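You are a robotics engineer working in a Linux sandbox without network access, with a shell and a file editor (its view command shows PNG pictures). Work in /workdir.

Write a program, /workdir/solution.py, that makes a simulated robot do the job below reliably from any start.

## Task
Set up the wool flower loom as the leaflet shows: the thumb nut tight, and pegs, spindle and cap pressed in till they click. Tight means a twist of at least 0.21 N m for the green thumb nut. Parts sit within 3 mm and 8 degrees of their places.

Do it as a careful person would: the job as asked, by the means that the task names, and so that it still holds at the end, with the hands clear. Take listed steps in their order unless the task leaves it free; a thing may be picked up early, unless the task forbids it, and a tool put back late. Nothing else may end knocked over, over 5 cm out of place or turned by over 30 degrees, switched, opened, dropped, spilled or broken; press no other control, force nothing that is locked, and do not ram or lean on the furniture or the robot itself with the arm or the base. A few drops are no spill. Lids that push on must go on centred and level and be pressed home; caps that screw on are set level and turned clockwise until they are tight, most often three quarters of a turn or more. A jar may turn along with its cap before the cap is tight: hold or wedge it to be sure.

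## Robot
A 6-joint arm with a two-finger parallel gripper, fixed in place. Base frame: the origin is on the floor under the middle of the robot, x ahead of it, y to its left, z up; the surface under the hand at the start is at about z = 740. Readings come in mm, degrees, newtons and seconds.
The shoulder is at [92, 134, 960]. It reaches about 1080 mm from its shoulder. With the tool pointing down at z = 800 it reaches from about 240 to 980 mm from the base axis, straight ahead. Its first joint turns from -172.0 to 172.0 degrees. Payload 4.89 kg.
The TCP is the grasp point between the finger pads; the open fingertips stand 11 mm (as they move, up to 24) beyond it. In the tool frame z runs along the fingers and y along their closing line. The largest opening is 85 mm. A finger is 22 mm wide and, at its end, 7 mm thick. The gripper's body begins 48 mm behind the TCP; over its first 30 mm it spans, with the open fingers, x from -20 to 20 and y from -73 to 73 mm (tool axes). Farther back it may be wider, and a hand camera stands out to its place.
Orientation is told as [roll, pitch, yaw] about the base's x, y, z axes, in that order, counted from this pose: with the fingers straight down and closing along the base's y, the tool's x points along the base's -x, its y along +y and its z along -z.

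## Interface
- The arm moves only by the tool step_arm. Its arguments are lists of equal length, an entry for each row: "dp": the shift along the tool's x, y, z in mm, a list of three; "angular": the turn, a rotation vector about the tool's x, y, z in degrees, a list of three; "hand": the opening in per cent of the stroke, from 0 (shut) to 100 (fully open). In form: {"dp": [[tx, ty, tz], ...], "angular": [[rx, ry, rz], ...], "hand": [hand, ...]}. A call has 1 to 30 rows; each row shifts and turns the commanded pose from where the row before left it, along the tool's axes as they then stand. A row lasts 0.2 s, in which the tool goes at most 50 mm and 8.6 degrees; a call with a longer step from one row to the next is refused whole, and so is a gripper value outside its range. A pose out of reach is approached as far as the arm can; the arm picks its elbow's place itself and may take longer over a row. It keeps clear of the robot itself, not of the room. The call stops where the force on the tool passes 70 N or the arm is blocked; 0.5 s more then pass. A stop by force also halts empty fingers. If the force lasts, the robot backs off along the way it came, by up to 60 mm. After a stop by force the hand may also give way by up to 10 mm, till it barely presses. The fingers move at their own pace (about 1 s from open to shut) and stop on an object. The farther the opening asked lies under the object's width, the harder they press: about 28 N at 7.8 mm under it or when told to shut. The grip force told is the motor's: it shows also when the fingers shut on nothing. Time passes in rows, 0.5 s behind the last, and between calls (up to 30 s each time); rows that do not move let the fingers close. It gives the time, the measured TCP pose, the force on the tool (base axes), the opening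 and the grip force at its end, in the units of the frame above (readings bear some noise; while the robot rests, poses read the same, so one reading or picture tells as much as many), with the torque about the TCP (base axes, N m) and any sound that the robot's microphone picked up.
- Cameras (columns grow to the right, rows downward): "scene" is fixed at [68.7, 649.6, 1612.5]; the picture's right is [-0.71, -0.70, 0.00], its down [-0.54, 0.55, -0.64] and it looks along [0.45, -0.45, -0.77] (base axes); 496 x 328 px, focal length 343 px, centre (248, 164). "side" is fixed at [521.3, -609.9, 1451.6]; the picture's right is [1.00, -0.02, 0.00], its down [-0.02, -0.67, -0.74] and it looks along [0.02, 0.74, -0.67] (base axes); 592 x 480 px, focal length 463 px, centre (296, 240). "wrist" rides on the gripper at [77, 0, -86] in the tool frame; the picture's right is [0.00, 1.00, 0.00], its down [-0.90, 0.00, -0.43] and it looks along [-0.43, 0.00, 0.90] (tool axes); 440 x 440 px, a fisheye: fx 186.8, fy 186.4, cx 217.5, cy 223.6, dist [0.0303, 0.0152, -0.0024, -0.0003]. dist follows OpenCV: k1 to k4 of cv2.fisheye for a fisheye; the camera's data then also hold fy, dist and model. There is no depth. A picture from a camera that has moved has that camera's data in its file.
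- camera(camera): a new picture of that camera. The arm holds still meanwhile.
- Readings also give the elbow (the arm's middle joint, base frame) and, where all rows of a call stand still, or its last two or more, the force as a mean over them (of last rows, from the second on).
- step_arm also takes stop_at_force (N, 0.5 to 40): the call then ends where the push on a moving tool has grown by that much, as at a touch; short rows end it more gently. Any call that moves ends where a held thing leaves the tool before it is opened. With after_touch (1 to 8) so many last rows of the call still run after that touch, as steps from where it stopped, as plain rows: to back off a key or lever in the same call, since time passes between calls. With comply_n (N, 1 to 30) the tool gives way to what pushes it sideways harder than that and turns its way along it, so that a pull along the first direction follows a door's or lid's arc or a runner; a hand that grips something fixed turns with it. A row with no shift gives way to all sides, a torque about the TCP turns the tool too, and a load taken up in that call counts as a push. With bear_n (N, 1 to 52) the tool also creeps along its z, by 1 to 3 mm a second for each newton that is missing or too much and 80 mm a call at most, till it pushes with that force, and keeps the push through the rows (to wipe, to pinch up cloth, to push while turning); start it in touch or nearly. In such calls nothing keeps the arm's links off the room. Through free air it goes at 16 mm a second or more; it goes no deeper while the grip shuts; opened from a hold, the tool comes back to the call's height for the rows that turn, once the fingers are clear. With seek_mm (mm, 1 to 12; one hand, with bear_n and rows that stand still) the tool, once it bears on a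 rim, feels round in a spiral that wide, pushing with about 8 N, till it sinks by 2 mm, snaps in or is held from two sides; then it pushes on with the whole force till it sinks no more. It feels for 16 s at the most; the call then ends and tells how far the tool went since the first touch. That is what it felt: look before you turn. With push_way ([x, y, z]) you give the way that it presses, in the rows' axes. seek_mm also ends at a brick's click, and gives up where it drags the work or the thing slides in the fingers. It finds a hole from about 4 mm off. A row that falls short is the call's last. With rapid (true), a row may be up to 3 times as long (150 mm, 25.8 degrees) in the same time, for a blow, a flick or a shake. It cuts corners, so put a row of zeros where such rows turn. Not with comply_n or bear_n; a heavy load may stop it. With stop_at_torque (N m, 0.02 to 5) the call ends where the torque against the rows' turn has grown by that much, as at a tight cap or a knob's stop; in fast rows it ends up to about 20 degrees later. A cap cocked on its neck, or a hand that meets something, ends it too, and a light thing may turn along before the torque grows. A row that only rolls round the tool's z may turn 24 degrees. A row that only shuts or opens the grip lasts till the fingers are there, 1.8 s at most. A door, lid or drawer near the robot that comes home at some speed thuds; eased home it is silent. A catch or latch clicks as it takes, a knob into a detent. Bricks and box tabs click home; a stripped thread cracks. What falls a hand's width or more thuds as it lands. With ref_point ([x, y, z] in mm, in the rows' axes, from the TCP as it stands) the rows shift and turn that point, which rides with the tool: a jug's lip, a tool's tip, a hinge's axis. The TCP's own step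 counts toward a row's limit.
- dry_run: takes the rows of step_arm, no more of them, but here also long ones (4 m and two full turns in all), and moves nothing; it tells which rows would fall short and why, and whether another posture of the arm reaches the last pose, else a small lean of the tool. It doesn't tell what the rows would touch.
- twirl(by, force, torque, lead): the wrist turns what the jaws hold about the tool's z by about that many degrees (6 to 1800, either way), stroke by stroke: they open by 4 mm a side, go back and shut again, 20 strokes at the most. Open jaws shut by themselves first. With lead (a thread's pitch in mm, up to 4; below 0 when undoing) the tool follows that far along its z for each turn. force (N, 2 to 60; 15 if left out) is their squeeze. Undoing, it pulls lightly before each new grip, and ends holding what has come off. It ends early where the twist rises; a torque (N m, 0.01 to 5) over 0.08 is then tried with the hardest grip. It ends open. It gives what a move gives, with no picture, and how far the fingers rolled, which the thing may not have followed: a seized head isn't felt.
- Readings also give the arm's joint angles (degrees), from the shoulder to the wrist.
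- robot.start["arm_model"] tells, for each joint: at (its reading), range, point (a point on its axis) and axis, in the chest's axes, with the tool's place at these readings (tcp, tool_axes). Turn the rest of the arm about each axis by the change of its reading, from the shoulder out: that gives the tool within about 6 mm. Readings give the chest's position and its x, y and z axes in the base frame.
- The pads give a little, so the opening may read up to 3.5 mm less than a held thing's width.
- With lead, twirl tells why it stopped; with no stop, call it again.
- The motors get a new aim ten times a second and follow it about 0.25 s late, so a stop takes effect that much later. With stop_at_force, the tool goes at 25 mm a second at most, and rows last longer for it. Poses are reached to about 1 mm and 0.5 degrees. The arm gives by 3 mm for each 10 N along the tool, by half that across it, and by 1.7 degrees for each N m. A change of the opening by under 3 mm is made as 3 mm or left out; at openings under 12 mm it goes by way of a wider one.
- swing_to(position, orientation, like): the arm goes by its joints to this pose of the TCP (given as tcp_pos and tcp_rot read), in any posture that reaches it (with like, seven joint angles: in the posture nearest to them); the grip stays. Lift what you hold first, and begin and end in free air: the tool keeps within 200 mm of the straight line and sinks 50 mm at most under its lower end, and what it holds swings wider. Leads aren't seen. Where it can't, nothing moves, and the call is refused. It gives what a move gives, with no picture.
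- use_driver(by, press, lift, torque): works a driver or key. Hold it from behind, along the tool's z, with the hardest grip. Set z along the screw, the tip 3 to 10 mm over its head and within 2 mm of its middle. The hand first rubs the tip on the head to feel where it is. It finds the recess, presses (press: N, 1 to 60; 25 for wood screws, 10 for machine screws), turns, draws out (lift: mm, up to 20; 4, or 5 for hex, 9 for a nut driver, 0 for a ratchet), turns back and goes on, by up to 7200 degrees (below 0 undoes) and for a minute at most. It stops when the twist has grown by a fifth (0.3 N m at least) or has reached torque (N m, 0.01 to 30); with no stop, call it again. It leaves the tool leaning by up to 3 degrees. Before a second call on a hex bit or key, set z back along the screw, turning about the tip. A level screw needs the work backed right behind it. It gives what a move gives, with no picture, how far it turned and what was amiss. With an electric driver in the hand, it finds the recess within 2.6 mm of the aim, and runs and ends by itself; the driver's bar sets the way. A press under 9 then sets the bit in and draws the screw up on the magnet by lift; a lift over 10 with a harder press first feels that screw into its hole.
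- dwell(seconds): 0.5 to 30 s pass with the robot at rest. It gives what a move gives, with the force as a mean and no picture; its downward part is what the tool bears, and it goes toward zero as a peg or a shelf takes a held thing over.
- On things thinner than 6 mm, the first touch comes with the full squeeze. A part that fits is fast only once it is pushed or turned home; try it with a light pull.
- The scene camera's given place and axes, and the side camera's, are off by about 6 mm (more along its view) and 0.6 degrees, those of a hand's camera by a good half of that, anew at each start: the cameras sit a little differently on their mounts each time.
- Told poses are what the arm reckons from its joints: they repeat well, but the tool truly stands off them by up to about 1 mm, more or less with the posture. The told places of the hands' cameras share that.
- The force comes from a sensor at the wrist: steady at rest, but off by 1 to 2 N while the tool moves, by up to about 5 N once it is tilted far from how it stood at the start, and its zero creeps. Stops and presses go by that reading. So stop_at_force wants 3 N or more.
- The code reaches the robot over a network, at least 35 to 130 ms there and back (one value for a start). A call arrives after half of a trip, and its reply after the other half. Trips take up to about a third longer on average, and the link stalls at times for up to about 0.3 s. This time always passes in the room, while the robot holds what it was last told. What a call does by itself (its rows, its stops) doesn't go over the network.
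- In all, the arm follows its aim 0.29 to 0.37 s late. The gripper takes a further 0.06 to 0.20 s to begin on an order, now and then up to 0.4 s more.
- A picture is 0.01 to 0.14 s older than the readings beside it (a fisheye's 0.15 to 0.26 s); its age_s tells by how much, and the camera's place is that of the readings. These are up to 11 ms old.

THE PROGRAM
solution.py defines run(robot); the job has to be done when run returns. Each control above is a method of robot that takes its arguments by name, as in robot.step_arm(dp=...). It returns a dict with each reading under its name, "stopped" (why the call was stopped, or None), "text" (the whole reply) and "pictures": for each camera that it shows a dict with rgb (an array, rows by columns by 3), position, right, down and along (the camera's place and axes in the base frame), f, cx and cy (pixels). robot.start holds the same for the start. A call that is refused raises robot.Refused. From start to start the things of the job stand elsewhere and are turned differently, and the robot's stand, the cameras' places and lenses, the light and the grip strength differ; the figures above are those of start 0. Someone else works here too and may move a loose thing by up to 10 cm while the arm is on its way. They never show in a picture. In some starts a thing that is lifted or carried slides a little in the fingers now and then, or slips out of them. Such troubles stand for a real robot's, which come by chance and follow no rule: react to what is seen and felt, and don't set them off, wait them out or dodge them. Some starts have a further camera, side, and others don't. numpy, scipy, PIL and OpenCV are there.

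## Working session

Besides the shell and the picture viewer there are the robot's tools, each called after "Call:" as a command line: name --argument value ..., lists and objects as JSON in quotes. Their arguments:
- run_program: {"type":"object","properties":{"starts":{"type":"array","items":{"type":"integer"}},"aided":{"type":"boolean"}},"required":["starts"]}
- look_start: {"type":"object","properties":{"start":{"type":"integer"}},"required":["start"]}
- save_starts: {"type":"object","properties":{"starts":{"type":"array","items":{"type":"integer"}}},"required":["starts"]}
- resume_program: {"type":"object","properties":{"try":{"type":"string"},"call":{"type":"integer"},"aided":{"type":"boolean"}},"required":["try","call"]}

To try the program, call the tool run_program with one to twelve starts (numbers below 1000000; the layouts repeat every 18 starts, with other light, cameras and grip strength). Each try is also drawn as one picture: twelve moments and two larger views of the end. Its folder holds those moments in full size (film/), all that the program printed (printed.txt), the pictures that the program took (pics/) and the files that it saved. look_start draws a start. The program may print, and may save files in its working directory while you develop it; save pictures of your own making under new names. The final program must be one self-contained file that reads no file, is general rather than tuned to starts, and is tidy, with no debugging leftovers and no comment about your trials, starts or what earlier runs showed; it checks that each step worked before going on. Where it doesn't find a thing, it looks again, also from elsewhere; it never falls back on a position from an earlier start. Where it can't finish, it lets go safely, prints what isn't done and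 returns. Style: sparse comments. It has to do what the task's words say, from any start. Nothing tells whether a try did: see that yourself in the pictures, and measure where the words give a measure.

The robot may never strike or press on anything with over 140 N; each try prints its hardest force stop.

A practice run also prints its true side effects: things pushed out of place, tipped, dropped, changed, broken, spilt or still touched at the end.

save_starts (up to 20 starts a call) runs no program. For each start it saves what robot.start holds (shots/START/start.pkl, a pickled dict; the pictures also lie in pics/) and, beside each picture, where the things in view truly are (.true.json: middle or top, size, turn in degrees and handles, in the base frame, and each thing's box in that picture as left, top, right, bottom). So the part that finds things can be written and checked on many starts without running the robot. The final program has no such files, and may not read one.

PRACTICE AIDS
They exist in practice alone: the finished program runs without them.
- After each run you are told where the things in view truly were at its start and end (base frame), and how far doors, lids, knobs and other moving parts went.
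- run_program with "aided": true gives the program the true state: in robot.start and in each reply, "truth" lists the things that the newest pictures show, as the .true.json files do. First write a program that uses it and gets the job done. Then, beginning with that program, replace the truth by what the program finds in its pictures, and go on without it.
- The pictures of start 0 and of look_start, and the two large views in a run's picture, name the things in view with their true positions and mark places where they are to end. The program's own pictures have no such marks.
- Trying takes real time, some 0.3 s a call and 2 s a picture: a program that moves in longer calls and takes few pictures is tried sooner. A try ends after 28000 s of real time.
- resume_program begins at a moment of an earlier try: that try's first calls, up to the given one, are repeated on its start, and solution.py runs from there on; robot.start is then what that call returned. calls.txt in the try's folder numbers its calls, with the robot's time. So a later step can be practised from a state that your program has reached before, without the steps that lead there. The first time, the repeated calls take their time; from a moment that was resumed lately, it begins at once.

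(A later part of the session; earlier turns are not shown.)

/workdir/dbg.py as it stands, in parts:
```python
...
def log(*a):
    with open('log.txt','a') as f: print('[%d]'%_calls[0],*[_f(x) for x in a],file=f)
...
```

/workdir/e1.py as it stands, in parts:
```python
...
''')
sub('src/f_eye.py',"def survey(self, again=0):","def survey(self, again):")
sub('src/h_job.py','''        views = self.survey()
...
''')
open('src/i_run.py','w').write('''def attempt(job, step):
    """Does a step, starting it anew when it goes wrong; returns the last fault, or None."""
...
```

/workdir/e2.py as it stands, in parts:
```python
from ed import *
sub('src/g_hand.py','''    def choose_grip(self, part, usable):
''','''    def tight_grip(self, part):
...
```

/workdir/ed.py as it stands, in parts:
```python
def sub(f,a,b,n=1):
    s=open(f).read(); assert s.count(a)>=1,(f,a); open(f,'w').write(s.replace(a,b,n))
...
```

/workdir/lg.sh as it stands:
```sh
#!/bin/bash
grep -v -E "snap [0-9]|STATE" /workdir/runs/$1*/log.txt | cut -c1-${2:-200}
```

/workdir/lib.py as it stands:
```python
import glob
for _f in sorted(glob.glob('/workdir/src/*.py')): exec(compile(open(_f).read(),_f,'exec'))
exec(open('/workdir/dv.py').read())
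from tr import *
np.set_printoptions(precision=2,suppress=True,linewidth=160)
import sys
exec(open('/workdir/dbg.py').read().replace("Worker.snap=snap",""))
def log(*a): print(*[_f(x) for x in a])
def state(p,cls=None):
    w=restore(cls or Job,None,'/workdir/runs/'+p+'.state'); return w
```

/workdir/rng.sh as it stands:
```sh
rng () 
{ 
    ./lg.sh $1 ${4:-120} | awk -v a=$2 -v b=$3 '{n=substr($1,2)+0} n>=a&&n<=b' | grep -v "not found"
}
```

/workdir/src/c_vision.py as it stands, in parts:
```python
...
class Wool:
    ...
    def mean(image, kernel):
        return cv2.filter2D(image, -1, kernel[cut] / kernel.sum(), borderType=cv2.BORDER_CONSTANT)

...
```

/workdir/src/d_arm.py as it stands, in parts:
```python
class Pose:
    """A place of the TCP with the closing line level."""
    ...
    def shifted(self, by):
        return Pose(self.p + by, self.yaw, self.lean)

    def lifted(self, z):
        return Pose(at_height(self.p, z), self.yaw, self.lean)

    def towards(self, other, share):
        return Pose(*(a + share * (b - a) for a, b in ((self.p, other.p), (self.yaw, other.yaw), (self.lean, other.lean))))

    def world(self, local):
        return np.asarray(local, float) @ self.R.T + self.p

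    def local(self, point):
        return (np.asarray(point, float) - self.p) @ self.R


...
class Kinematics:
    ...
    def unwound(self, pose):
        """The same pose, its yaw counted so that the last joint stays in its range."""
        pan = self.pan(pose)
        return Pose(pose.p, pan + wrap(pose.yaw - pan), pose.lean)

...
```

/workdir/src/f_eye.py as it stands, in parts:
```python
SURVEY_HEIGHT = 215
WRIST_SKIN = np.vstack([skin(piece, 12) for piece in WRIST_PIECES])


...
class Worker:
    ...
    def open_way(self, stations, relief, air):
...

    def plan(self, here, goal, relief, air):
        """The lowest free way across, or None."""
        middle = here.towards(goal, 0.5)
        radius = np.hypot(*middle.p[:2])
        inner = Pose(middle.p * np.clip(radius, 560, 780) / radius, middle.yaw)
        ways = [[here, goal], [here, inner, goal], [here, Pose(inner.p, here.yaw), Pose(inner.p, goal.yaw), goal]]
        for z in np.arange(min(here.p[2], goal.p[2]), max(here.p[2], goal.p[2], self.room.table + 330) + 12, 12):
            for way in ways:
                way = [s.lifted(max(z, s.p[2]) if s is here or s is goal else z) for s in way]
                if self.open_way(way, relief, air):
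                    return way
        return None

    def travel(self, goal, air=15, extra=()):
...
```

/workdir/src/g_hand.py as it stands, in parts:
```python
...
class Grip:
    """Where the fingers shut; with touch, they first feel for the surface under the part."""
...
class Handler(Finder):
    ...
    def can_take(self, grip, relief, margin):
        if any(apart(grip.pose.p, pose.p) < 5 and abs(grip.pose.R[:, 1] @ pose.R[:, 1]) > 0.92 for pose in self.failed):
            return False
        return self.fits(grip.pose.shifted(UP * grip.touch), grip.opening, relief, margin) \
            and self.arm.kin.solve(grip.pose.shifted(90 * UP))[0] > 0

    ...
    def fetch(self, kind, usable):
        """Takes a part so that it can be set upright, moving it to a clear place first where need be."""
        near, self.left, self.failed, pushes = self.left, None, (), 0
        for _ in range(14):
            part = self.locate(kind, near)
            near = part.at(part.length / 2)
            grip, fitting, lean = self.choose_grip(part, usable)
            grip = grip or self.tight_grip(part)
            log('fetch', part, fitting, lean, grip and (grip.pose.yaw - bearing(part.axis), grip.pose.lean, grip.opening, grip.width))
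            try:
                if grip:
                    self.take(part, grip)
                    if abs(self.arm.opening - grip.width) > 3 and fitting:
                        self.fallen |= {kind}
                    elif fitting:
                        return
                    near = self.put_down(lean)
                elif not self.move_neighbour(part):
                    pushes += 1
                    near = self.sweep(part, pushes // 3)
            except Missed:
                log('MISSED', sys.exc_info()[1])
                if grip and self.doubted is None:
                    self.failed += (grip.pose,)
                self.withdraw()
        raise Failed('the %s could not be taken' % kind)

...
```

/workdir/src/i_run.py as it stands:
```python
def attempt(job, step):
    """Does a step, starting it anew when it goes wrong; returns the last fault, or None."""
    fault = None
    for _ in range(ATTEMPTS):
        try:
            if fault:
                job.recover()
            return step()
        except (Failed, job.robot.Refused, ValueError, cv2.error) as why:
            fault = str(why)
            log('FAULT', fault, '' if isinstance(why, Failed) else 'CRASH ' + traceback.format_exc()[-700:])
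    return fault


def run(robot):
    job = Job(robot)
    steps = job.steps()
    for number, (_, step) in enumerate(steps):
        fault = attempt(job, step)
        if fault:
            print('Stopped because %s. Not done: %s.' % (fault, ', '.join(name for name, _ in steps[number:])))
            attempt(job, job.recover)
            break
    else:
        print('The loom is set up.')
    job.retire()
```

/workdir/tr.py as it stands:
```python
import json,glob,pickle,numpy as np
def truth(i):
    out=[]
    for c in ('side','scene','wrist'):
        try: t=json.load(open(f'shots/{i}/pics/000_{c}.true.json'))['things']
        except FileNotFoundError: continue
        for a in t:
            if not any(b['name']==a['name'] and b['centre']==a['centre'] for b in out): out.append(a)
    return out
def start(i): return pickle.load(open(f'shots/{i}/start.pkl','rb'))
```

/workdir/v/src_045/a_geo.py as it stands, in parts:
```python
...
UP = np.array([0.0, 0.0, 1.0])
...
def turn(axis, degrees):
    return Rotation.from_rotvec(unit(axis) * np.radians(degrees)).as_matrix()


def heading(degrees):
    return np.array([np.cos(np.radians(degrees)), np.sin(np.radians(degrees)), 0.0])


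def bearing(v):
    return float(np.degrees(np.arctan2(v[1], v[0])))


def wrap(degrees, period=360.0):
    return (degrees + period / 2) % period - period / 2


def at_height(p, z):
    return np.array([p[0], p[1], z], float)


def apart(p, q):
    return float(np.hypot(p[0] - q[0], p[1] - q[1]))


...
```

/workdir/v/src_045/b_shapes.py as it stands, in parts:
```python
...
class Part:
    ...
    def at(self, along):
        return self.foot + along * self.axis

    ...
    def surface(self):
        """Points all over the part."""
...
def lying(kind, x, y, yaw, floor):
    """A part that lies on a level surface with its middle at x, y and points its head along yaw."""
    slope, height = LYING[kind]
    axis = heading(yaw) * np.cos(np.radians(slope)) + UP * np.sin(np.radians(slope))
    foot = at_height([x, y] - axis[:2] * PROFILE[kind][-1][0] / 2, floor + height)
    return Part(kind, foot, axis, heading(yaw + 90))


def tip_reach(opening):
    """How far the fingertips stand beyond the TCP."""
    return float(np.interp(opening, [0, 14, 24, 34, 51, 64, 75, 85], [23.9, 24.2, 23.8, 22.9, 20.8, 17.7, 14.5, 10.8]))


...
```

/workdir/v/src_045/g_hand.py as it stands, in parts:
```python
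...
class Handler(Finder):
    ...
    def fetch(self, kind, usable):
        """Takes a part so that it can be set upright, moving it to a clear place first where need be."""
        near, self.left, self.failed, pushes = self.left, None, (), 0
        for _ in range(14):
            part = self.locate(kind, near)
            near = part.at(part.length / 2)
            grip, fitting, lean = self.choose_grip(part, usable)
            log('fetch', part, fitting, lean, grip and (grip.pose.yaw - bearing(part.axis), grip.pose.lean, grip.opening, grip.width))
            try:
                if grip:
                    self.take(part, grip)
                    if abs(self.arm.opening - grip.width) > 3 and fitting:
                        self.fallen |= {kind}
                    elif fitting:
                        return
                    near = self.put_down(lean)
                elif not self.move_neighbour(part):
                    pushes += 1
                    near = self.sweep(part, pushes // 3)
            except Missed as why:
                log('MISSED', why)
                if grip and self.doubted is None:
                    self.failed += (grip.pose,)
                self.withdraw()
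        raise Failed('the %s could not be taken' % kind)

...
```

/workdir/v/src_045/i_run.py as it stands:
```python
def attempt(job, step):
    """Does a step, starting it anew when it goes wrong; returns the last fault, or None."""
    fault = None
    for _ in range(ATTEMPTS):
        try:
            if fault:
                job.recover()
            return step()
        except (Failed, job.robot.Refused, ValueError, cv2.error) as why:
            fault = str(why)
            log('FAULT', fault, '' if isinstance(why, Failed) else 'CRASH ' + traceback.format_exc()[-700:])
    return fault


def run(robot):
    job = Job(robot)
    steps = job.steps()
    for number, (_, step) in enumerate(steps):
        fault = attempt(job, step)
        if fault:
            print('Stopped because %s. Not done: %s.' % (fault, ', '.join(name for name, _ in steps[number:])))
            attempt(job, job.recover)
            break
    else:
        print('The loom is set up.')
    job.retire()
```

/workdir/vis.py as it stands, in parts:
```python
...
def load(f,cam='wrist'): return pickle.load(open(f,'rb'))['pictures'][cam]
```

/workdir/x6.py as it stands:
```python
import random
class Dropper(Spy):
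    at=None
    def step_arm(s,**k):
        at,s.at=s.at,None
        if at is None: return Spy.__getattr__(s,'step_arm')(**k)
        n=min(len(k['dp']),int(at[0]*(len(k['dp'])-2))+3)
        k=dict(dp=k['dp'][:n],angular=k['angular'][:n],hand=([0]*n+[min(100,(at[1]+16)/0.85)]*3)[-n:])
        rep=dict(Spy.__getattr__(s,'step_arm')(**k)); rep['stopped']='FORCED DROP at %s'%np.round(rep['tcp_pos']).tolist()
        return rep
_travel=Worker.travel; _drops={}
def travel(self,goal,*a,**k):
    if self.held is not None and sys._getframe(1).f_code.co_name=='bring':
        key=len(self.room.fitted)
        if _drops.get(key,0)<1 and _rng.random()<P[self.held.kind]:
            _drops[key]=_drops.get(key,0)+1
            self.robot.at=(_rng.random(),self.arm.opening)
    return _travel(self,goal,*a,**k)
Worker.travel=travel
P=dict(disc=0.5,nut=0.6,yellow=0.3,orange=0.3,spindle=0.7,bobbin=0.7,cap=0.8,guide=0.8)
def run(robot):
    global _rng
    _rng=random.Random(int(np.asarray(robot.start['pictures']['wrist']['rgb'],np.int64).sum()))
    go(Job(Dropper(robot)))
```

View /workdir/pics/m202.png

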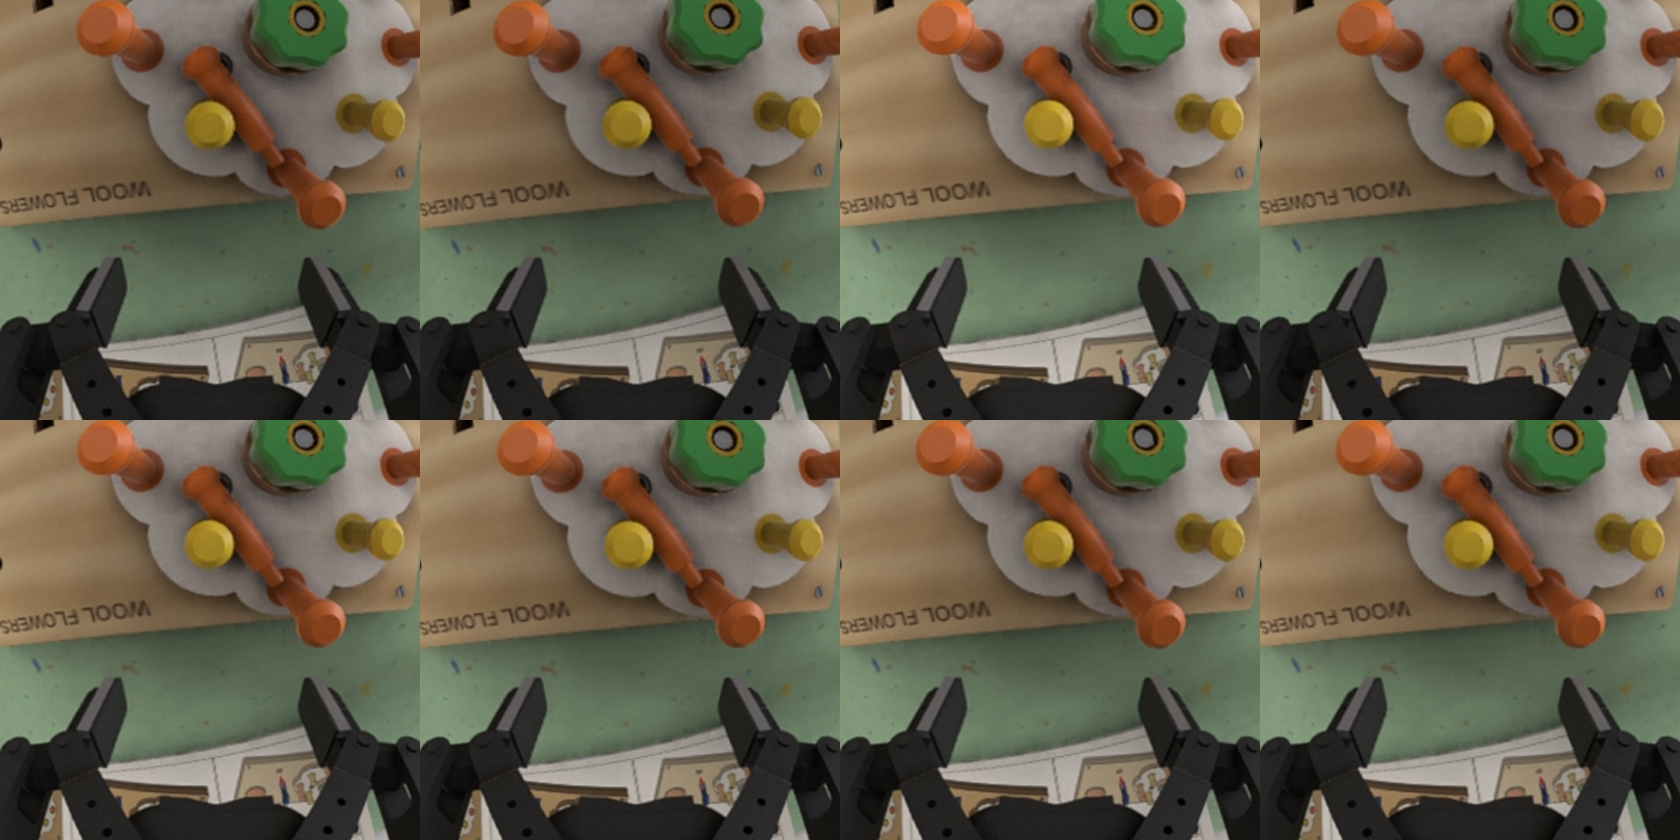

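```bash
cd /workdir; cat src/b_shapes.py; . ./rng.sh; rng 050_start202 425 436 | cut -c1-210
```

```text
# Shapes are lists of convex pieces, each an array of points. Lengths are in mm.

def peg_profile(length):
    return [(0, 2.5), (1, 3.5), (11, 3.5), (11, 6), (length - 9, 6), (length - 6, 8), (length - 3, 8), (length, 5)]


# Round parts: (distance from the lower end, radius).
PROFILE = {
    'yellow': peg_profile(41),
    'orange': peg_profile(57),
    'spindle': [(0, 3), (1, 4), (11.5, 4), (11.5, 13), (17.5, 13), (17.5, 5), (86, 5), (88, 3.5)],
    'nut': [(0, 14.6), (14.5, 14.6), (16, 13.3)],
    'cap': [(0, 13), (10, 13), (14, 12), (17, 9.3), (19, 5.7), (20, 1.5)],
    'bobbin': [(0, 24), (5, 24), (5, 22), (55, 22), (55, 24), (60, 24)],
    'disc': [(0, 68), (14, 68), (14, 17), (30, 17)],
}
PEGS = ('yellow', 'orange')
# A lying part: the slope of its axis in degrees, and the height of the axis at the lower end.
LYING = {'yellow': (4.76, 5.07), 'orange': (2.86, 5.44), 'spindle': (-6.66, 14.94)}
BASE_SIZE = (160, 290, 22)
BLOCK_SIZE = (126, 170, 20)
# Places on the boards; y runs along the long side.
BOLT, GUIDE_HOLE, SPINDLE_HOLE = (0, 55), (-45, -55), (25, -105)
BOLT_HEIGHT = 46
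INDEX_RADIUS, INDEX_ANGLE = 30, -67.5
BLOCK_HOLES = [(x, y) for x in (-42, 0) for y in (-63, -21, 21, 63)] + [(42, 42)]
DISC_THICK, GUIDE_LENGTH, GUIDE_IN_BLOCK = 14, 69, 8
# The disc's peg holes: colour, radius and angle from the index hole.
RINGS = [('orange', 58, a - 22.5) if a % 90 == 0 else ('yellow', 47, a - 22.5) for a in range(0, 360, 45)]
LEAFLET_WIDTH, LEAFLET_DEPTH, LEAFLET_HEIGHT = 420, 195, 265


def circle(middle, axis, radius, count=24):
    u = unit(np.cross(axis, UP if abs(axis[2]) < 0.9 else [1, 0, 0]))
    t = np.linspace(0, 2 * np.pi, count, endpoint=False)[:, None]
    return middle + radius * (np.cos(t) * u + np.sin(t) * np.cross(axis, u))


def turned(kind, foot, axis=UP):
    rim = circle(np.zeros(3), axis, 1.0, 32)
    rims = [(s, foot + s * axis + r * rim) for s, r in PROFILE[kind]]
    return [np.vstack([a, b]) for (s, a), (t, b) in zip(rims, rims[1:]) if t > s]


def box(x, y, z):
    return np.array([[i, j, k] for i in x for j in y for k in z], float)


def on_board(pose, xy, z=0.0):
    """A point given in the frame pose = (x, y, z, yaw)."""
    return np.asarray(pose[:3], float) + turn(UP, pose[3]) @ [xy[0], xy[1], z]


def spot_of_holes(base):
    return on_board(base, np.mean([GUIDE_HOLE, SPINDLE_HOLE], 0))


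def board(pose, size):
    """A board whose top has its middle at pose."""
    corners = box((-size[0] / 2, size[0] / 2), (-size[1] / 2, size[1] / 2), (-size[2], 0))
    return [corners @ turn(UP, pose[3]).T + pose[:3]]


def guide_shape(foot, axis, across):
    """The yarn guide; across is the direction through its eye."""
    frame = np.array([across, np.cross(axis, across), axis])
    t = np.radians(np.arange(0, 361, 30))
    eye = [[[x, r * np.cos(a), 56 + r * np.sin(a)] for x in (-5, 5) for r in (6.5, 13.2) for a in pair]
           for pair in zip(t, t[1:])]
    return [np.array(p) @ frame + foot for p in [box((-5, 5), (-5, 5), (0, 46))] + eye]


class Part:
    """A part's lower end and axis; across points to the disc's index hole, or through the guide's eye."""

    def __init__(self, kind, foot, axis=UP, across=(1.0, 0.0, 0.0)):
        self.kind = kind
        self.foot, self.axis, self.across = (np.array(v, float) for v in (foot, axis, across))
        self.length = GUIDE_LENGTH if kind == 'guide' else PROFILE[kind][-1][0]

    def at(self, along):
        return self.foot + along * self.axis

    def shape(self):
        if self.kind == 'guide':
            return guide_shape(self.foot, self.axis, self.across)
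        return turned(self.kind, self.foot, self.axis)

    def surface(self):
        """Points all over the part."""
        if self.kind == 'guide':
            return np.vstack([skin(piece, 2) for piece in self.shape()])
        along, radius = np.array(PROFILE[self.kind], float).T
        between = np.arange(0.5, self.length, 1.5)
        rims = zip(np.append(along, between), np.append(radius, np.interp(between, along, radius)))
        return np.vstack([circle(self.at(s), self.axis, r) for s, r in rims])

    def moved(self, shift, rotation=np.eye(3), about=0.0):
        """Shifted, and turned about a point on its axis."""
        axis = rotation @ self.axis
        return Part(self.kind, self.at(about) + shift - about * axis, axis, rotation @ self.across)

    def flipped(self):
        return Part(self.kind, self.at(self.length), -self.axis, self.across)

    def slope(self):
        return float(np.degrees(np.arcsin(np.clip(self.axis[2], -1, 1))))

    def in_tool(self, pose):
        return Part(self.kind, pose.local(self.foot), self.axis @ pose.R, self.across @ pose.R)

    def in_room(self, pose):
        return Part(self.kind, pose.world(self.foot), pose.R @ self.axis, pose.R @ self.across)

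    def ring(self, radius, angle):
        """A place on the disc's face."""
        return self.at(DISC_THICK) + radius * turn(self.axis, angle) @ self.across


def lying(kind, x, y, yaw, floor):
    """A part that lies on a level surface with its middle at x, y and points its head along yaw."""
    slope, height = LYING[kind]
    axis = heading(yaw) * np.cos(np.radians(slope)) + UP * np.sin(np.radians(slope))
    foot = at_height([x, y] - axis[:2] * PROFILE[kind][-1][0] / 2, floor + height)
    return Part(kind, foot, axis, heading(yaw + 90))


def tip_reach(opening):
    """How far the fingertips stand beyond the TCP."""
    return float(np.interp(opening, [0, 14, 24, 34, 51, 64, 75, 85], [23.9, 24.2, 23.8, 22.9, 20.8, 17.7, 14.5, 10.8]))


def finger_pieces(opening):
    tip, y = tip_reach(opening), opening / 2
    return [box((-w, w), (side * a, side * b), z) for side in (1, -1)
            for w, a, b, z in ((11, y, y + 7, (tip - 38, tip)), (7.5, y + 7, y + 13.5, (tip - 38, tip - 6)))]


def body_pieces(opening):
    tip, y = tip_reach(opening), opening / 2
    pieces = []
    for side in (1, -1):
        for w, low, high in ((19.5, (y, y + 14, tip - 38), (5, 20, -80)),
                             (14, (y + 12, y + 29, tip - 42), (45, 62 + opening / 8, -64 - opening / 4))):
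            pieces.append(np.array([[x, side * v, z] for x in (-w, w) for k in (0, 1)
                                    for v, z in ((high[k], high[2]), (low[k], low[2]))]))
    return pieces + [box((-20, 20), (-42, 42), (-100, -49))]


WRIST_PIECES = [box((-39, 39), (-39, 39), (-285, -100)), box((63, 99), (-17, 17), (-119, -83)),
                box((39, 63), (-10, 10), (-130, -106)), box((-58, -39), (-22, 22), (-123, -85))]
CAMERA = np.array([77.0, 0.0, -86.0])


def skin(piece, spacing):
    """Points on the faces of an eight-cornered piece."""
    c = piece.reshape(2, 2, 2, 3)
    steps = [np.linspace(0, 1, int(np.linalg.norm(np.diff(c, axis=i), axis=-1).max() / spacing) + 2) for i in range(3)]
    grid = np.stack(np.meshgrid(*steps, indexing='ij'), -1).reshape(-1, 3)
    grid = grid[((grid == 0) | (grid == 1)).any(1)]
    u, v, w = (np.stack([1 - g, g], 1) for g in grid.T)
    return np.einsum('ni,nj,nk,ijkd->nd', u, v, w, c)


[425] rests [-0.37, -0.58, -0.1]
[426] pressed [-0.17, -0.18, -0.2] snap
[427] ===== 10 an orange peg
[430] found orange 0.34 [735.35, 334.0, 211.07] 0.77 776.2
[430] fetch ('orange', [759.73, 348.69, 781.64], [-0.855, -0.516, 0.05], -58.9) False None None
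[430] FAULT there is no room for the fingers at the orange 
[434] found orange 0.36 [735.32, 333.9, 211.15] 0.77 776.2
[434] fetch ('orange', [759.68, 348.63, 781.64], [-0.855, -0.517, 0.05], -58.8) False None None
[434] FAULT there is no room for the fingers at the orange 
```

```bash
cd /workdir; cat > t12.py <<'E'
from lib import *
import time
w=state('050_start202/fail'); room=w.room; w.failed=()
disc=room.fitted[0]
print([p.kind for p in room.fitted])
part=lying('orange',735.3,333.9,211.1,776.2)
relief=room.relief([part])
def rich(part,relief,plays=(2.5,1.5,1)):
    points=part.surface(); floor=points[:,2].min(); yaw=bearing(part.axis)
    for play in plays:
      for s in list(np.arange(part.length+8,-9,-2)):
        for skew in (0,6,-6,12,-12,18,-18,24,-24,32,-32,40,-40):
          for height in (1.5,3.5):
            point=part.at(s); frame=turn(UP,yaw+skew); local=(points-point)@frame
            between=local[(np.abs(local[:,0])<11+play)&(points[:,2]>floor+height-1),1]
            if len(between)==0: continue
            width=np.ptp(between)
            tcp=at_height(point+frame[:,1]*(between.min()+width/2),floor+height+tip_reach(width))
            for half in (0,180):
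                g=Grip(w.arm.kin.unwound(Pose(tcp,yaw+skew+half)),width+2*play,width,True)
                if w.can_take(g,relief,play): yield (play,s,skew,height,half,round(width,1))
t=time.time()
print(list(rich(part,relief)),time.time()-t)
E
python3 t12.py
```

```text
['disc', 'nut', 'yellow', 'yellow', 'yellow', 'yellow', 'orange', 'orange', 'orange']
[] 1.365452527999878
```

```bash
cd /workdir; cp -r src v/src_051; cat ed.py; python3 - <<'E'
from ed import *
sub('src/f_eye.py','''    def plan(self, here, goal, relief, air):
        """The lowest free way across, or None."""
        middle = here.towards(goal, 0.5)
        radius = np.hypot(*middle.p[:2])
        inner = Pose(middle.p * np.clip(radius, 560, 780) / radius, middle.yaw)
        ways = [[here, goal], [here, inner, goal], [here, Pose(inner.p, here.yaw), Pose(inner.p, goal.yaw), goal]]
        for z in np.arange(min(here.p[2], goal.p[2]), max(here.p[2], goal.p[2], self.room.table + 330) + 12, 12):
            for way in ways:
                way = [s.lifted(max(z, s.p[2]) if s is here or s is goal else z) for s in way]
                if self.open_way(way, relief, air):
                    return way
        return None
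''','''    def detour(self, here, goal):
        """Stations that take the load round the disc rather than over its pegs."""
        if not len(self.load) or len(self.room.fitted) < 3 or apart(here.p, goal.p) < 40:
            return []
        centre, middle = self.room.fitted[0].foot, self.load.mean(0)
        start, end = here.world(middle), goal.world(middle)
        lead, tail = (np.degrees(np.arccos(DETOUR / max(DETOUR, apart(p, centre)))) for p in (start, end))
        first = bearing(start - centre)
        angle = wrap(bearing(end - centre) - first)
        arc = abs(angle) - lead - tail
        if arc < 10:
            return []
        spots = [centre + DETOUR * heading(first + np.sign(angle) * a) for a in lead + np.linspace(0, arc, 2 + int(arc / 50))]
        lengths = np.cumsum([apart(a, b) for a, b in zip([start] + spots, spots + [end])])
        poses = [here.towards(goal, length / lengths[-1]) for length in lengths]
        return [pose.shifted(at_height(spot - pose.world(middle), 0)) for pose, spot in zip(poses, spots)]

    def plan(self, here, goal, relief, air):
        """The lowest free way across, or None."""
        middle, detour = here.towards(goal, 0.5), self.detour(here, goal)
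        radius, low, high = np.hypot(*middle.p[:2]), *sorted([here.p[2], goal.p[2]])
        inner = Pose(middle.p * np.clip(radius, 560, 780) / radius, middle.yaw)
        direct = [[], [inner], [Pose(inner.p, here.yaw), Pose(inner.p, goal.yaw)]]
        ways = list(product(np.arange(low, high + 85, 12), [detour])) if detour else []
        for z, stations in ways + list(product(np.arange(low, max(high, self.room.table + 330) + 12, 12), direct)):
            way = [here.lifted(max(z, here.p[2])), *(s.lifted(z) for s in stations), goal.lifted(max(z, goal.p[2]))]
            if self.open_way(way, relief, air):
                log('way', len(detour), stations is detour, z - low, z - high) if detour else None
                return way
        return None
''')
sub('src/f_eye.py','SURVEY_HEIGHT = 215\n','SURVEY_HEIGHT = 215\nDETOUR = 120  # how far from the disc\'s middle things are carried past it\n')
sub('src/i_run.py','''            fault = str(why)
''','''            fault = str(why)
            print('Setback: %s.' % fault)
''')
E
sed -n 1,59p src/a_geo.py; cat dbg.py x3.py
```

```text
def sub(f,a,b,n=1):
    s=open(f).read(); assert s.count(a)>=1,(f,a); open(f,'w').write(s.replace(a,b,n))
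def cut(f,a,b,new):
    s=open(f).read(); i=s.index(a); j=s.index(b,i) if b else len(s); open(f,'w').write(s[:i]+new+s[j:])
"""Sets up the wool flower loom: disc, nut, yellow pegs, orange pegs, spindle, bobbin, cap, guide."""
from functools import lru_cache, partial
from itertools import product

import cv2
import numpy as np
from scipy import ndimage
from scipy.optimize import least_squares
from scipy.spatial.transform import Rotation

UP = np.array([0.0, 0.0, 1.0])


class Failed(Exception):
    """A step could not be done."""


class Missed(Failed):
    """A part was not where the hand went for it."""


def unit(v):
    v = np.asarray(v, float)
    return v / np.linalg.norm(v, axis=-1, keepdims=True)


def turn(axis, degrees):
    return Rotation.from_rotvec(unit(axis) * np.radians(degrees)).as_matrix()


def heading(degrees):
    return np.array([np.cos(np.radians(degrees)), np.sin(np.radians(degrees)), 0.0])


def bearing(v):
    return float(np.degrees(np.arctan2(v[1], v[0])))


def wrap(degrees, period=360.0):
    return (degrees + period / 2) % period - period / 2


def at_height(p, z):
    return np.array([p[0], p[1], z], float)


def apart(p, q):
    return float(np.hypot(p[0] - q[0], p[1] - q[1]))


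def tool_axes(yaw, lean=0.0):
    """Tool axes as columns. The camera is on the side opposite to yaw; lean > 0 lowers that side."""
    return turn(UP, yaw) @ turn([0, 1, 0], -lean) @ np.diag([-1.0, 1.0, -1.0])


def angle_between(R, Q):
    return float(np.degrees(Rotation.from_matrix(R.T @ Q).magnitude()))



import pickle, time, traceback, sys
_snap=Worker.snap; _n=[0]; _calls=[0]
def _f(x):
    if isinstance(x,Part): return (x.kind,_f(x.foot),np.round(x.axis,3).tolist(),round(bearing(x.across),1))
    if isinstance(x,tuple): return tuple(_f(v) for v in x)
    if isinstance(x,Pose): return (_f(x.p),round(x.yaw,1),round(x.lean,1))
    return np.round(np.asarray(x,float),2).tolist() if isinstance(x,(np.ndarray,float,np.floating)) else x
def log(*a):
    with open('log.txt','a') as f: print('[%d]'%_calls[0],*[_f(x) for x in a],file=f)
def snap(self):
    v=_snap(self); _n[0]+=1
    pickle.dump(dict(picture=v.picture,tool=(v.tool.p,v.tool.R),opening=v.opening,mount=self.mount,tc=self.table_colour,who=sys._getframe(1).f_code.co_name,held=getattr(self,'held',None) and vars(self.held),table=self.room.table,base=self.room.base,block=self.room.block,call=_calls[0]),open('v%03d.pkl'%_n[0],'wb'))
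    log('snap',_n[0],sys._getframe(1).f_code.co_name)
    return v
Worker.snap=snap
class Spy:
    def __init__(s,robot): s.r=robot; s.start=robot.start; s.Refused=robot.Refused
    def __getattr__(s,name):
        def call(**k):
            rep=getattr(s.r,name)(**k); _calls[0]+=1
            with open('replies.txt','a') as f: print('[%d]'%_calls[0],name,{a:b for a,b in k.items() if a not in('dp','angular','hand')},len(k.get('dp',[])),k.get('hand',[0])[-1],'|',rep['text'].replace('\n',' | ') if name!='camera' else '',file=f)
            return rep
        return call
def _plain(o):
    if isinstance(o,(Part,Pose,Room,Kinematics,Arm,Grip)): return ('@',type(o).__name__,{k:_plain(v) for k,v in vars(o).items() if k not in('robot','reply')})
    if isinstance(o,dict): return {k:_plain(v) for k,v in o.items()}
    if isinstance(o,list): return [_plain(v) for v in o]
    return o
def _rich(o):
    if isinstance(o,tuple) and len(o)==3 and isinstance(o[0],str) and o[0]=='@':
        x=object.__new__(globals()[o[1]]); vars(x).update({k:_rich(v) for k,v in o[2].items()}); return x
    if isinstance(o,dict): return {k:_rich(v) for k,v in o.items()}
    if isinstance(o,list): return [_rich(v) for v in o]
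    return o
def keep(w,name):
    import gzip
    pickle.dump((_calls[0],{k:_plain(v) for k,v in vars(w).items() if k not in('robot','view')}),gzip.open(name+'.state','wb',1)); log('STATE',name,'call',_calls[0])
def restore(cls,robot,path):
    import gzip
    _calls[0],d=pickle.load(gzip.open(path,'rb')); w=object.__new__(cls); vars(w).update({k:_rich(v) for k,v in d.items()})
    w.robot=w.arm.robot=robot; return w
def go(w,first=0,last=99):
    t=time.process_time()
    for i,(name,step) in enumerate(w.steps()):
        if i<first or i>last: continue
        log('=====',i,name)
        try: why=attempt(w,step)
        except Exception as e:
            why=repr(e); log('CRASH',traceback.format_exc()[-900:])
        if why: log('FAILED',why); print(i,name,why); keep(w,'fail'); w.snap(); return
        keep(w,'s%d'%i)
    w.retire(); log('ALL DONE cpu',time.process_time()-t)
def run(robot):
    go(Job(Spy(robot)))
```

```bash
cd /workdir; python3 - <<'E'
from ed import *
sub('src/g_hand.py','''            except Missed:
                log('MISSED', sys.exc_info()[1])
''','''            except Missed as why:
                print('Setback: %s.' % why)
                log('MISSED', why)
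''')
E
./build.sh dbg.py x3.py x6.py; tail -5 solution.py
```

```text
P=dict(disc=0.5,nut=0.6,yellow=0.3,orange=0.3,spindle=0.7,bobbin=0.7,cap=0.8,guide=0.8)
def run(robot):
    global _rng
    _rng=random.Random(int(np.asarray(robot.start['pictures']['wrist']['rgb'],np.int64).sum()))
    go(Job(Dropper(robot)))
```

Call:
run_program --starts '[202,203,221,222,223,224]'

```text
start 202: the program ran to its end; ended at 1856 s after 748 calls; force stops 0; side effects: none; picture: runs/052_start202/film.png
truly, at the start (base frame, mm): white petal disc middle [614.0, 579.0, 755.0], turned 3.0 degrees; orange wool bobbin middle [840.0, 542.0, 770.0], turned -59.0 degrees; blue yarn guide middle [737.0, -10.0, 782.0], turned -90.0 degrees; green thumb nut middle [845.0, 459.0, 748.0], turned -49.0 degrees; orange loom peg middle [641.0, 143.0, 747.0], turned 180.0 degrees; orange loom peg middle [580.0, 132.0, 747.0], turned -148.0 degrees; orange loom peg middle [620.0, -111.0, 747.0], turned 139.0 degrees; orange loom peg middle [801.0, 223.0, 747.0], turned 9.0 degrees; yellow loom peg middle [784.0, -97.0, 747.0], turned 140.0 degrees; yellow loom peg middle [585.0, 46.0, 747.0], turned 179.0 degrees; yellow loom peg middle [581.0, 327.0, 747.0], turned 69.0 degrees; yellow loom peg middle [810.0, 57.0, 747.0], turned -103.0 degrees; wooden spindle middle [557.0, 222.0, 750.0], turned -101.0 degrees; red spindle cap middle [701.0, -226.0, 750.0], turned -38.0 degrees; peg block middle [695.0, 32.0, 750.0], turned -90.0 degrees
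truly, at the end (base frame, mm): white petal disc middle [705.0, 355.0, 777.0], turned -90.0 degrees; orange wool bobbin middle [730.0, 196.0, 797.0], turned -74.0 degrees; blue yarn guide middle [660.0, 245.0, 782.0], turned -90.0 degrees; green thumb nut middle [705.0, 355.0, 800.0], turned -13.0 degrees; orange loom peg middle [705.0, 297.0, 793.0], turned -29.0 degrees; orange loom peg middle [763.0, 355.0, 793.0], turned -105.0 degrees; orange loom peg middle [647.0, 356.0, 793.0], turned 168.0 degrees; orange loom peg middle [706.0, 414.0, 793.0], turned 89.0 degrees; yellow loom peg middle [739.0, 388.0, 785.0], turned 106.0 degrees; yellow loom peg middle [672.0, 322.0, 785.0], turned -105.0 degrees; yellow loom peg middle [738.0, 322.0, 785.0], turned -53.0 degrees; yellow loom peg middle [672.0, 389.0, 785.0], turned 102.0 degrees; wooden spindle middle [730.0, 195.0, 794.0], turned 26.0 degrees; red spindle cap middle [730.0, 195.0, 839.0], turned 69.0 degrees; peg block middle [695.0, 32.0, 750.0], turned -90.0 degrees; leaflet middle [1019.0, 229.0, 873.0], turned -78.0 degrees
Setback: the arm was stopped on its way: FORCED DROP at [702.0, 354.0, 849.0].
Setback: the nut is upside down.
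Setback: the arm was stopped on its way: FORCED DROP at [673.0, 161.0, 837.0].
Setback: the arm was stopped on its way: FORCED DROP at [628.0, -13.0, 872.0].
Setback: the arm was stopped on its way: FORCED DROP at [691.0, 195.0, 836.0].
Setback: the arm was stopped on its way: FORCED DROP at [808.0, 311.0, 902.0].
Setback: the arm was stopped on its way: FORCED DROP at [704.0, -168.0, 855.0].
Setback: the arm was stopped on its way: FORCED DROP at [704.0, 95.0, 868.0].

start 203: the program ran to its end; ended at 1671 s after 683 calls; force stops 0; side effects: none; picture: runs/052_start203/film.png
truly, at the start (base frame, mm): white petal disc middle [802.0, 575.0, 755.0], turned 59.0 degrees; orange wool bobbin middle [506.0, 691.0, 770.0], turned 73.0 degrees; blue yarn guide middle [687.0, -60.0, 782.0], turned -90.0 degrees; green thumb nut middle [489.0, 415.0, 748.0], turned 140.0 degrees; orange loom peg middle [749.0, 276.0, 747.0], turned 92.0 degrees; orange loom peg middle [567.0, -114.0, 747.0], turned -16.0 degrees; orange loom peg middle [773.0, 138.0, 747.0], turned 112.0 degrees; orange loom peg middle [697.0, -117.0, 747.0], turned -72.0 degrees; yellow loom peg middle [716.0, 9.0, 747.0], turned -167.0 degrees; yellow loom peg middle [558.0, -71.0, 747.0], turned 153.0 degrees; yellow loom peg middle [582.0, -238.0, 747.0], turned 172.0 degrees; yellow loom peg middle [770.0, 15.0, 747.0], turned -51.0 degrees; wooden spindle middle [538.0, 134.0, 750.0], turned 118.0 degrees; red spindle cap middle [684.0, -166.0, 750.0], turned -167.0 degrees; peg block middle [645.0, -18.0, 750.0], turned -90.0 degrees
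truly, at the end (base frame, mm): white petal disc middle [655.0, 305.0, 777.0], turned -90.0 degrees; orange wool bobbin middle [680.0, 145.0, 797.0], turned 29.0 degrees; blue yarn guide middle [610.0, 195.0, 782.0], turned -90.0 degrees; green thumb nut middle [655.0, 305.0, 800.0], turned 104.0 degrees; orange loom peg middle [655.0, 247.0, 793.0], turned -37.0 degrees; orange loom peg middle [654.0, 363.0, 793.0], turned 105.0 degrees; orange loom peg middle [597.0, 305.0, 793.0], turned 168.0 degrees; orange loom peg middle [713.0, 306.0, 793.0], turned -103.0 degrees; yellow loom peg middle [622.0, 272.0, 785.0], turned -103.0 degrees; yellow loom peg middle [688.0, 339.0, 785.0], turned 87.0 degrees; yellow loom peg middle [688.0, 272.0, 785.0], turned -50.0 degrees; yellow loom peg middle [621.0, 338.0, 785.0], turned 61.0 degrees; wooden spindle middle [680.0, 145.0, 794.0], turned 23.0 degrees; red spindle cap middle [680.0, 145.0, 839.0], turned -7.0 degrees; peg block middle [645.0, -18.0, 750.0], turned -90.0 degrees; leaflet middle [951.0, 243.0, 873.0], turned -91.0 degrees
Setback: the arm was stopped on its way: FORCED DROP at [605.0, -147.0, 873.0].
Setback: the arm was stopped on its way: FORCED DROP at [729.0, 262.0, 874.0].
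Setback: the arm was stopped on its way: stopped in row 5: the held thing left the tool; the commanded pose is now the measured one.
Setback: the arm was stopped on its way: FORCED DROP at [554.0, 166.0, 835.0].
Setback: the arm was stopped on its way: FORCED DROP at [533.0, 296.0, 898.0].
Setback: the arm was stopped on its way: FORCED DROP at [682.0, -81.0, 868.0].

start 221: the program ran to its end; ended at 1677 s after 627 calls; force stops 0; side effects: none; picture: runs/052_start221/film.png
truly, at the start (base frame, mm): white petal disc middle [802.0, 575.0, 755.0], turned 59.0 degrees; orange wool bobbin middle [506.0, 691.0, 770.0], turned 73.0 degrees; blue yarn guide middle [687.0, -60.0, 782.0], turned -90.0 degrees; green thumb nut middle [489.0, 415.0, 748.0], turned 140.0 degrees; orange loom peg middle [749.0, 276.0, 747.0], turned 92.0 degrees; orange loom peg middle [567.0, -114.0, 747.0], turned -16.0 degrees; orange loom peg middle [773.0, 138.0, 747.0], turned 112.0 degrees; orange loom peg middle [697.0, -117.0, 747.0], turned -72.0 degrees; yellow loom peg middle [558.0, -71.0, 747.0], turned 153.0 degrees; yellow loom peg middle [582.0, -238.0, 747.0], turned 172.0 degrees; yellow loom peg middle [770.0, 15.0, 747.0], turned -51.0 degrees; wooden spindle middle [538.0, 134.0, 750.0], turned 118.0 degrees; red spindle cap middle [684.0, -166.0, 750.0], turned -167.0 degrees; peg block middle [645.0, -18.0, 750.0], turned -90.0 degrees
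truly, at the end (base frame, mm): white petal disc middle [655.0, 305.0, 777.0], turned -90.0 degrees; orange wool bobbin middle [680.0, 145.0, 797.0], turned 28.0 degrees; blue yarn guide middle [676.0, 87.0, 745.0], turned -54.0 degrees; green thumb nut middle [655.0, 305.0, 800.0], turned 109.0 degrees; orange loom peg middle [655.0, 247.0, 793.0], turned -101.0 degrees; orange loom peg middle [713.0, 305.0, 793.0], turned -53.0 degrees; orange loom peg middle [597.0, 305.0, 793.0], turned 164.0 degrees; orange loom peg middle [655.0, 363.0, 793.0], turned 63.0 degrees; yellow loom peg middle [622.0, 272.0, 785.0], turned -79.0 degrees; yellow loom peg middle [622.0, 339.0, 785.0], turned 84.0 degrees; yellow loom peg middle [688.0, 272.0, 785.0], turned -72.0 degrees; wooden spindle middle [680.0, 145.0, 794.0], turned 21.0 degrees; red spindle cap middle [680.0, 145.0, 839.0], turned -137.0 degrees; peg block middle [645.0, -18.0, 750.0], turned -90.0 degrees; leaflet middle [951.0, 243.0, 873.0], turned -91.0 degrees
Setback: the arm was stopped on its way: FORCED DROP at [531.0, 357.0, 899.0].
Setback: the arm was stopped on its way: FORCED DROP at [680.0, 86.0, 874.0].
Setback: the arm was stopped on its way: FORCED DROP at [620.0, 160.0, 867.0].
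Setback: there is no room for the fingers at the guide.
Setback: there is no room for the fingers at the guide.
Setback: there is no room for the fingers at the guide.
Setback: there is no room for the fingers at the guide.
Setback: there is no room for the fingers at the guide.
Setback: there is no room for the fingers at the guide.
Setback: there is no room for the fingers at the guide.
14 the guide there is no room for the fingers at the guide

start 222: the program ran to its end; ended at 2008 s after 819 calls; force stops 0; side effects: none; picture: runs/052_start222/film.png
truly, at the start (base frame, mm): white petal disc middle [578.0, 511.0, 755.0], turned 147.0 degrees; orange wool bobbin middle [841.0, 582.0, 770.0], turned -45.0 degrees; blue yarn guide middle [687.0, -60.0, 782.0], turned -90.0 degrees; green thumb nut middle [866.0, 653.0, 748.0], turned 150.0 degrees; orange loom peg middle [780.0, 279.0, 747.0], turned -130.0 degrees; orange loom peg middle [719.0, -26.0, 747.0], turned -102.0 degrees; orange loom peg middle [633.0, -223.0, 747.0], turned -135.0 degrees; orange loom peg middle [647.0, -124.0, 747.0], turned 55.0 degrees; yellow loom peg middle [567.0, 188.0, 747.0], turned 14.0 degrees; yellow loom peg middle [558.0, 135.0, 747.0], turned -137.0 degrees; yellow loom peg middle [742.0, -136.0, 747.0], turned -33.0 degrees; yellow loom peg middle [543.0, -11.0, 747.0], turned -98.0 degrees; wooden spindle middle [801.0, 111.0, 750.0], turned -96.0 degrees; red spindle cap middle [770.0, -62.0, 750.0], turned -72.0 degrees
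truly, at the end (base frame, mm): white petal disc middle [655.0, 305.0, 777.0], turned -90.0 degrees; orange wool bobbin middle [680.0, 145.0, 797.0], turned -71.0 degrees; blue yarn guide middle [610.0, 195.0, 782.0], turned -90.0 degrees; green thumb nut middle [655.0, 305.0, 800.0], turned 122.0 degrees; orange loom peg middle [656.0, 247.0, 793.0], turned -53.0 degrees; orange loom peg middle [713.0, 306.0, 793.0], turned -16.0 degrees; orange loom peg middle [655.0, 363.0, 793.0], turned 36.0 degrees; orange loom peg middle [597.0, 305.0, 793.0], turned 166.0 degrees; yellow loom peg middle [688.0, 339.0, 785.0], turned 55.0 degrees; yellow loom peg middle [622.0, 338.0, 785.0], turned 127.0 degrees; yellow loom peg middle [689.0, 272.0, 785.0], turned 20.0 degrees; yellow loom peg middle [622.0, 272.0, 785.0], turned -102.0 degrees; wooden spindle middle [680.0, 145.0, 794.0], turned 46.0 degrees; red spindle cap middle [680.0, 145.0, 839.0], turned 172.0 degrees; peg block middle [645.0, -18.0, 750.0], turned -90.0 degrees; leaflet middle [980.0, 269.0, 873.0], turned -86.0 degrees
Setback: the arm was stopped on its way: FORCED DROP at [616.0, 408.0, 861.0].
Setback: the disc has been moved.
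Setback: the arm was stopped on its way: FORCED DROP at [814.0, 575.0, 841.0].
Setback: the arm was stopped on its way: FORCED DROP at [562.0, 336.0, 837.0].
Setback: the arm was stopped on its way: FORCED DROP at [658.0, 306.0, 886.0].
Setback: the arm was stopped on its way: FORCED DROP at [696.0, 150.0, 829.0].
Setback: the spindle has given way in the fingers.
Setback: the arm was stopped on its way: FORCED DROP at [770.0, 282.0, 899.0].
Setback: the arm was stopped on its way: FORCED DROP at [728.0, 36.0, 870.0].
Setback: the arm was stopped on its way: FORCED DROP at [656.0, 45.0, 856.0].

start 223: the program crashed; ended at 1859 s after 758 calls; force stops 0; side effects: none; picture: runs/052_start223/film.png
truly, at the start (base frame, mm): white petal disc middle [705.0, 631.0, 755.0], turned 157.0 degrees; orange wool bobbin middle [465.0, 809.0, 770.0], turned 31.0 degrees; blue yarn guide middle [586.0, 1.0, 782.0], turned -121.0 degrees; green thumb nut middle [397.0, 614.0, 748.0], turned -165.0 degrees; orange loom peg middle [544.0, 291.0, 747.0], turned 85.0 degrees; orange loom peg middle [533.0, 378.0, 747.0], turned 89.0 degrees; orange loom peg middle [798.0, 123.0, 747.0], turned 122.0 degrees; orange loom peg middle [788.0, 16.0, 747.0], turned -84.0 degrees; yellow loom peg middle [759.0, -9.0, 747.0], turned 57.0 degrees; yellow loom peg middle [698.0, 193.0, 747.0], turned 61.0 degrees; yellow loom peg middle [546.0, 352.0, 747.0], turned 168.0 degrees; yellow loom peg middle [558.0, -118.0, 747.0], turned -116.0 degrees; wooden spindle middle [774.0, 427.0, 750.0], turned -108.0 degrees; red spindle cap middle [825.0, -122.0, 750.0], turned 120.0 degrees; peg block middle [571.0, 59.0, 750.0], turned -121.0 degrees
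truly, at the end (base frame, mm): white petal disc middle [655.0, 405.0, 777.0], turned -90.0 degrees; orange wool bobbin middle [680.0, 244.0, 797.0], turned -10.0 degrees; blue yarn guide middle [610.0, 295.0, 782.0], turned 90.0 degrees; green thumb nut middle [655.0, 405.0, 800.0], turned -56.0 degrees; orange loom peg middle [655.0, 347.0, 793.0], turned -79.0 degrees; orange loom peg middle [597.0, 406.0, 793.0], turned 58.0 degrees; orange loom peg middle [713.0, 405.0, 793.0], turned -29.0 degrees; orange loom peg middle [655.0, 463.0, 793.0], turned 89.0 degrees; yellow loom peg middle [688.0, 438.0, 785.0], turned 90.0 degrees; yellow loom peg middle [688.0, 372.0, 785.0], turned -17.0 degrees; yellow loom peg middle [621.0, 372.0, 785.0], turned -14.0 degrees; yellow loom peg middle [622.0, 439.0, 785.0], turned 79.0 degrees; wooden spindle middle [680.0, 245.0, 794.0], turned -43.0 degrees; red spindle cap middle [680.0, 245.0, 839.0], turned 132.0 degrees; peg block middle [571.0, 59.0, 750.0], turned -121.0 degrees; leaflet middle [965.0, 393.0, 873.0], turned -83.0 degrees
Setback: the arm was stopped on its way: FORCED DROP at [646.0, 412.0, 848.0].
Setback: the nut is upside down.
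Setback: the arm was stopped on its way: FORCED DROP at [676.0, 358.0, 838.0].
Setback: the arm was stopped on its way: FORCED DROP at [726.0, 287.0, 872.0].
Setback: the arm was stopped on its way: FORCED DROP at [824.0, -122.0, 852.0].
Setback: the arm was stopped on its way: FORCED DROP at [609.0, 295.0, 844.0].
Setback: the hand met something on its way down to the guide.
Traceback (most recent call last):
  File "solution.py", line 2096, in run
    go(Job(Dropper(robot)))
    ~~^^^^^^^^^^^^^^^^^^^^^
  File "solution.py", line 2069, in go
    keep(w,'s%d'%i)
    ~~~~^^^^^^^^^^^
  File "solution.py", line 2055, in keep
    pickle.dump((_calls[0],{k:_plain(v) for k,v in vars(w).items() if k not in('robot','view')}),gzip.open(name+'.state','wb',1)); log('STATE',name,'call',_calls[0])
    ~~~~~~~~~~~^^^^^^^^^^^^^^^^^^^^^^^^^^^^^^^^^^^^^^^^^^^^^^^^^^^^^^^^^^^^^^^^^^^^^^^^^^^^^^^^^^^^^^^^^^^^^^^^^^^^^^^^^^^^^^^^^^
_pickle.PicklingError: Can't pickle <class '<run_path>.Pose'>: import of module '<run_path>' failed

start 224: the program ran to its end; ended at 1788 s after 746 calls; force stops 0; side effects: none; picture: runs/052_start224/film.png
truly, at the start (base frame, mm): white petal disc middle [470.0, 353.0, 755.0], turned 64.0 degrees; orange wool bobbin middle [654.0, 373.0, 770.0], turned 58.0 degrees; blue yarn guide middle [712.0, -131.0, 782.0], turned -86.0 degrees; green thumb nut middle [739.0, 435.0, 748.0], turned 142.0 degrees; orange loom peg middle [785.0, -98.0, 747.0], turned -14.0 degrees; orange loom peg middle [540.0, -33.0, 747.0], turned -42.0 degrees; orange loom peg middle [536.0, -241.0, 747.0], turned 139.0 degrees; orange loom peg middle [756.0, 153.0, 747.0], turned 153.0 degrees; yellow loom peg middle [582.0, -226.0, 747.0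], turned -67.0 degrees; yellow loom peg middle [525.0, -140.0, 747.0], turned -54.0 degrees; yellow loom peg middle [533.0, 167.0, 747.0], turned -168.0 degrees; yellow loom peg middle [805.0, -29.0, 747.0], turned -1.0 degrees; wooden spindle middle [784.0, 67.0, 750.0], turned -87.0 degrees; red spindle cap middle [672.0, -330.0, 750.0], turned -105.0 degrees; peg block middle [667.0, -93.0, 750.0], turned -86.0 degrees
truly, at the end (base frame, mm): white petal disc middle [655.0, 255.0, 777.0], turned -90.0 degrees; orange wool bobbin middle [679.0, 95.0, 797.0], turned 30.0 degrees; blue yarn guide middle [610.0, 145.0, 782.0], turned -90.0 degrees; green thumb nut middle [655.0, 255.0, 800.0], turned 121.0 degrees; orange loom peg middle [597.0, 255.0, 793.0], turned 171.0 degrees; orange loom peg middle [713.0, 255.0, 793.0], turned -141.0 degrees; orange loom peg middle [655.0, 313.0, 793.0], turned 54.0 degrees; orange loom peg middle [655.0, 197.0, 793.0], turned -80.0 degrees; yellow loom peg middle [622.0, 288.0, 785.0], turned -119.0 degrees; yellow loom peg middle [622.0, 222.0, 785.0], turned -66.0 degrees; yellow loom peg middle [688.0, 222.0, 785.0], turned -25.0 degrees; yellow loom peg middle [688.0, 288.0, 785.0], turned -67.0 degrees; wooden spindle middle [680.0, 95.0, 794.0], turned 82.0 degrees; red spindle cap middle [680.0, 95.0, 839.0], turned 9.0 degrees; peg block middle [667.0, -93.0, 750.0], turned -86.0 degrees; leaflet middle [968.0, 228.0, 873.0], turned -97.0 degrees
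Setback: the arm was stopped on its way: FORCED DROP at [795.0, 108.0, 849.0].
Setback: the arm was stopped on its way: FORCED DROP at [628.0, -237.0, 864.0].
Setback: the arm was stopped on its way: FORCED DROP at [524.0, -112.0, 826.0].
Setback: the arm was stopped on its way: FORCED DROP at [781.0, 235.0, 863.0].
Setback: the arm was stopped on its way: FORCED DROP at [709.0, 86.0, 861.0].
Setback: the arm was stopped on its way: FORCED DROP at [680.0, 60.0, 877.0].
Setback: the arm was stopped on its way: FORCED DROP at [657.0, 19.0, 869.0].
```

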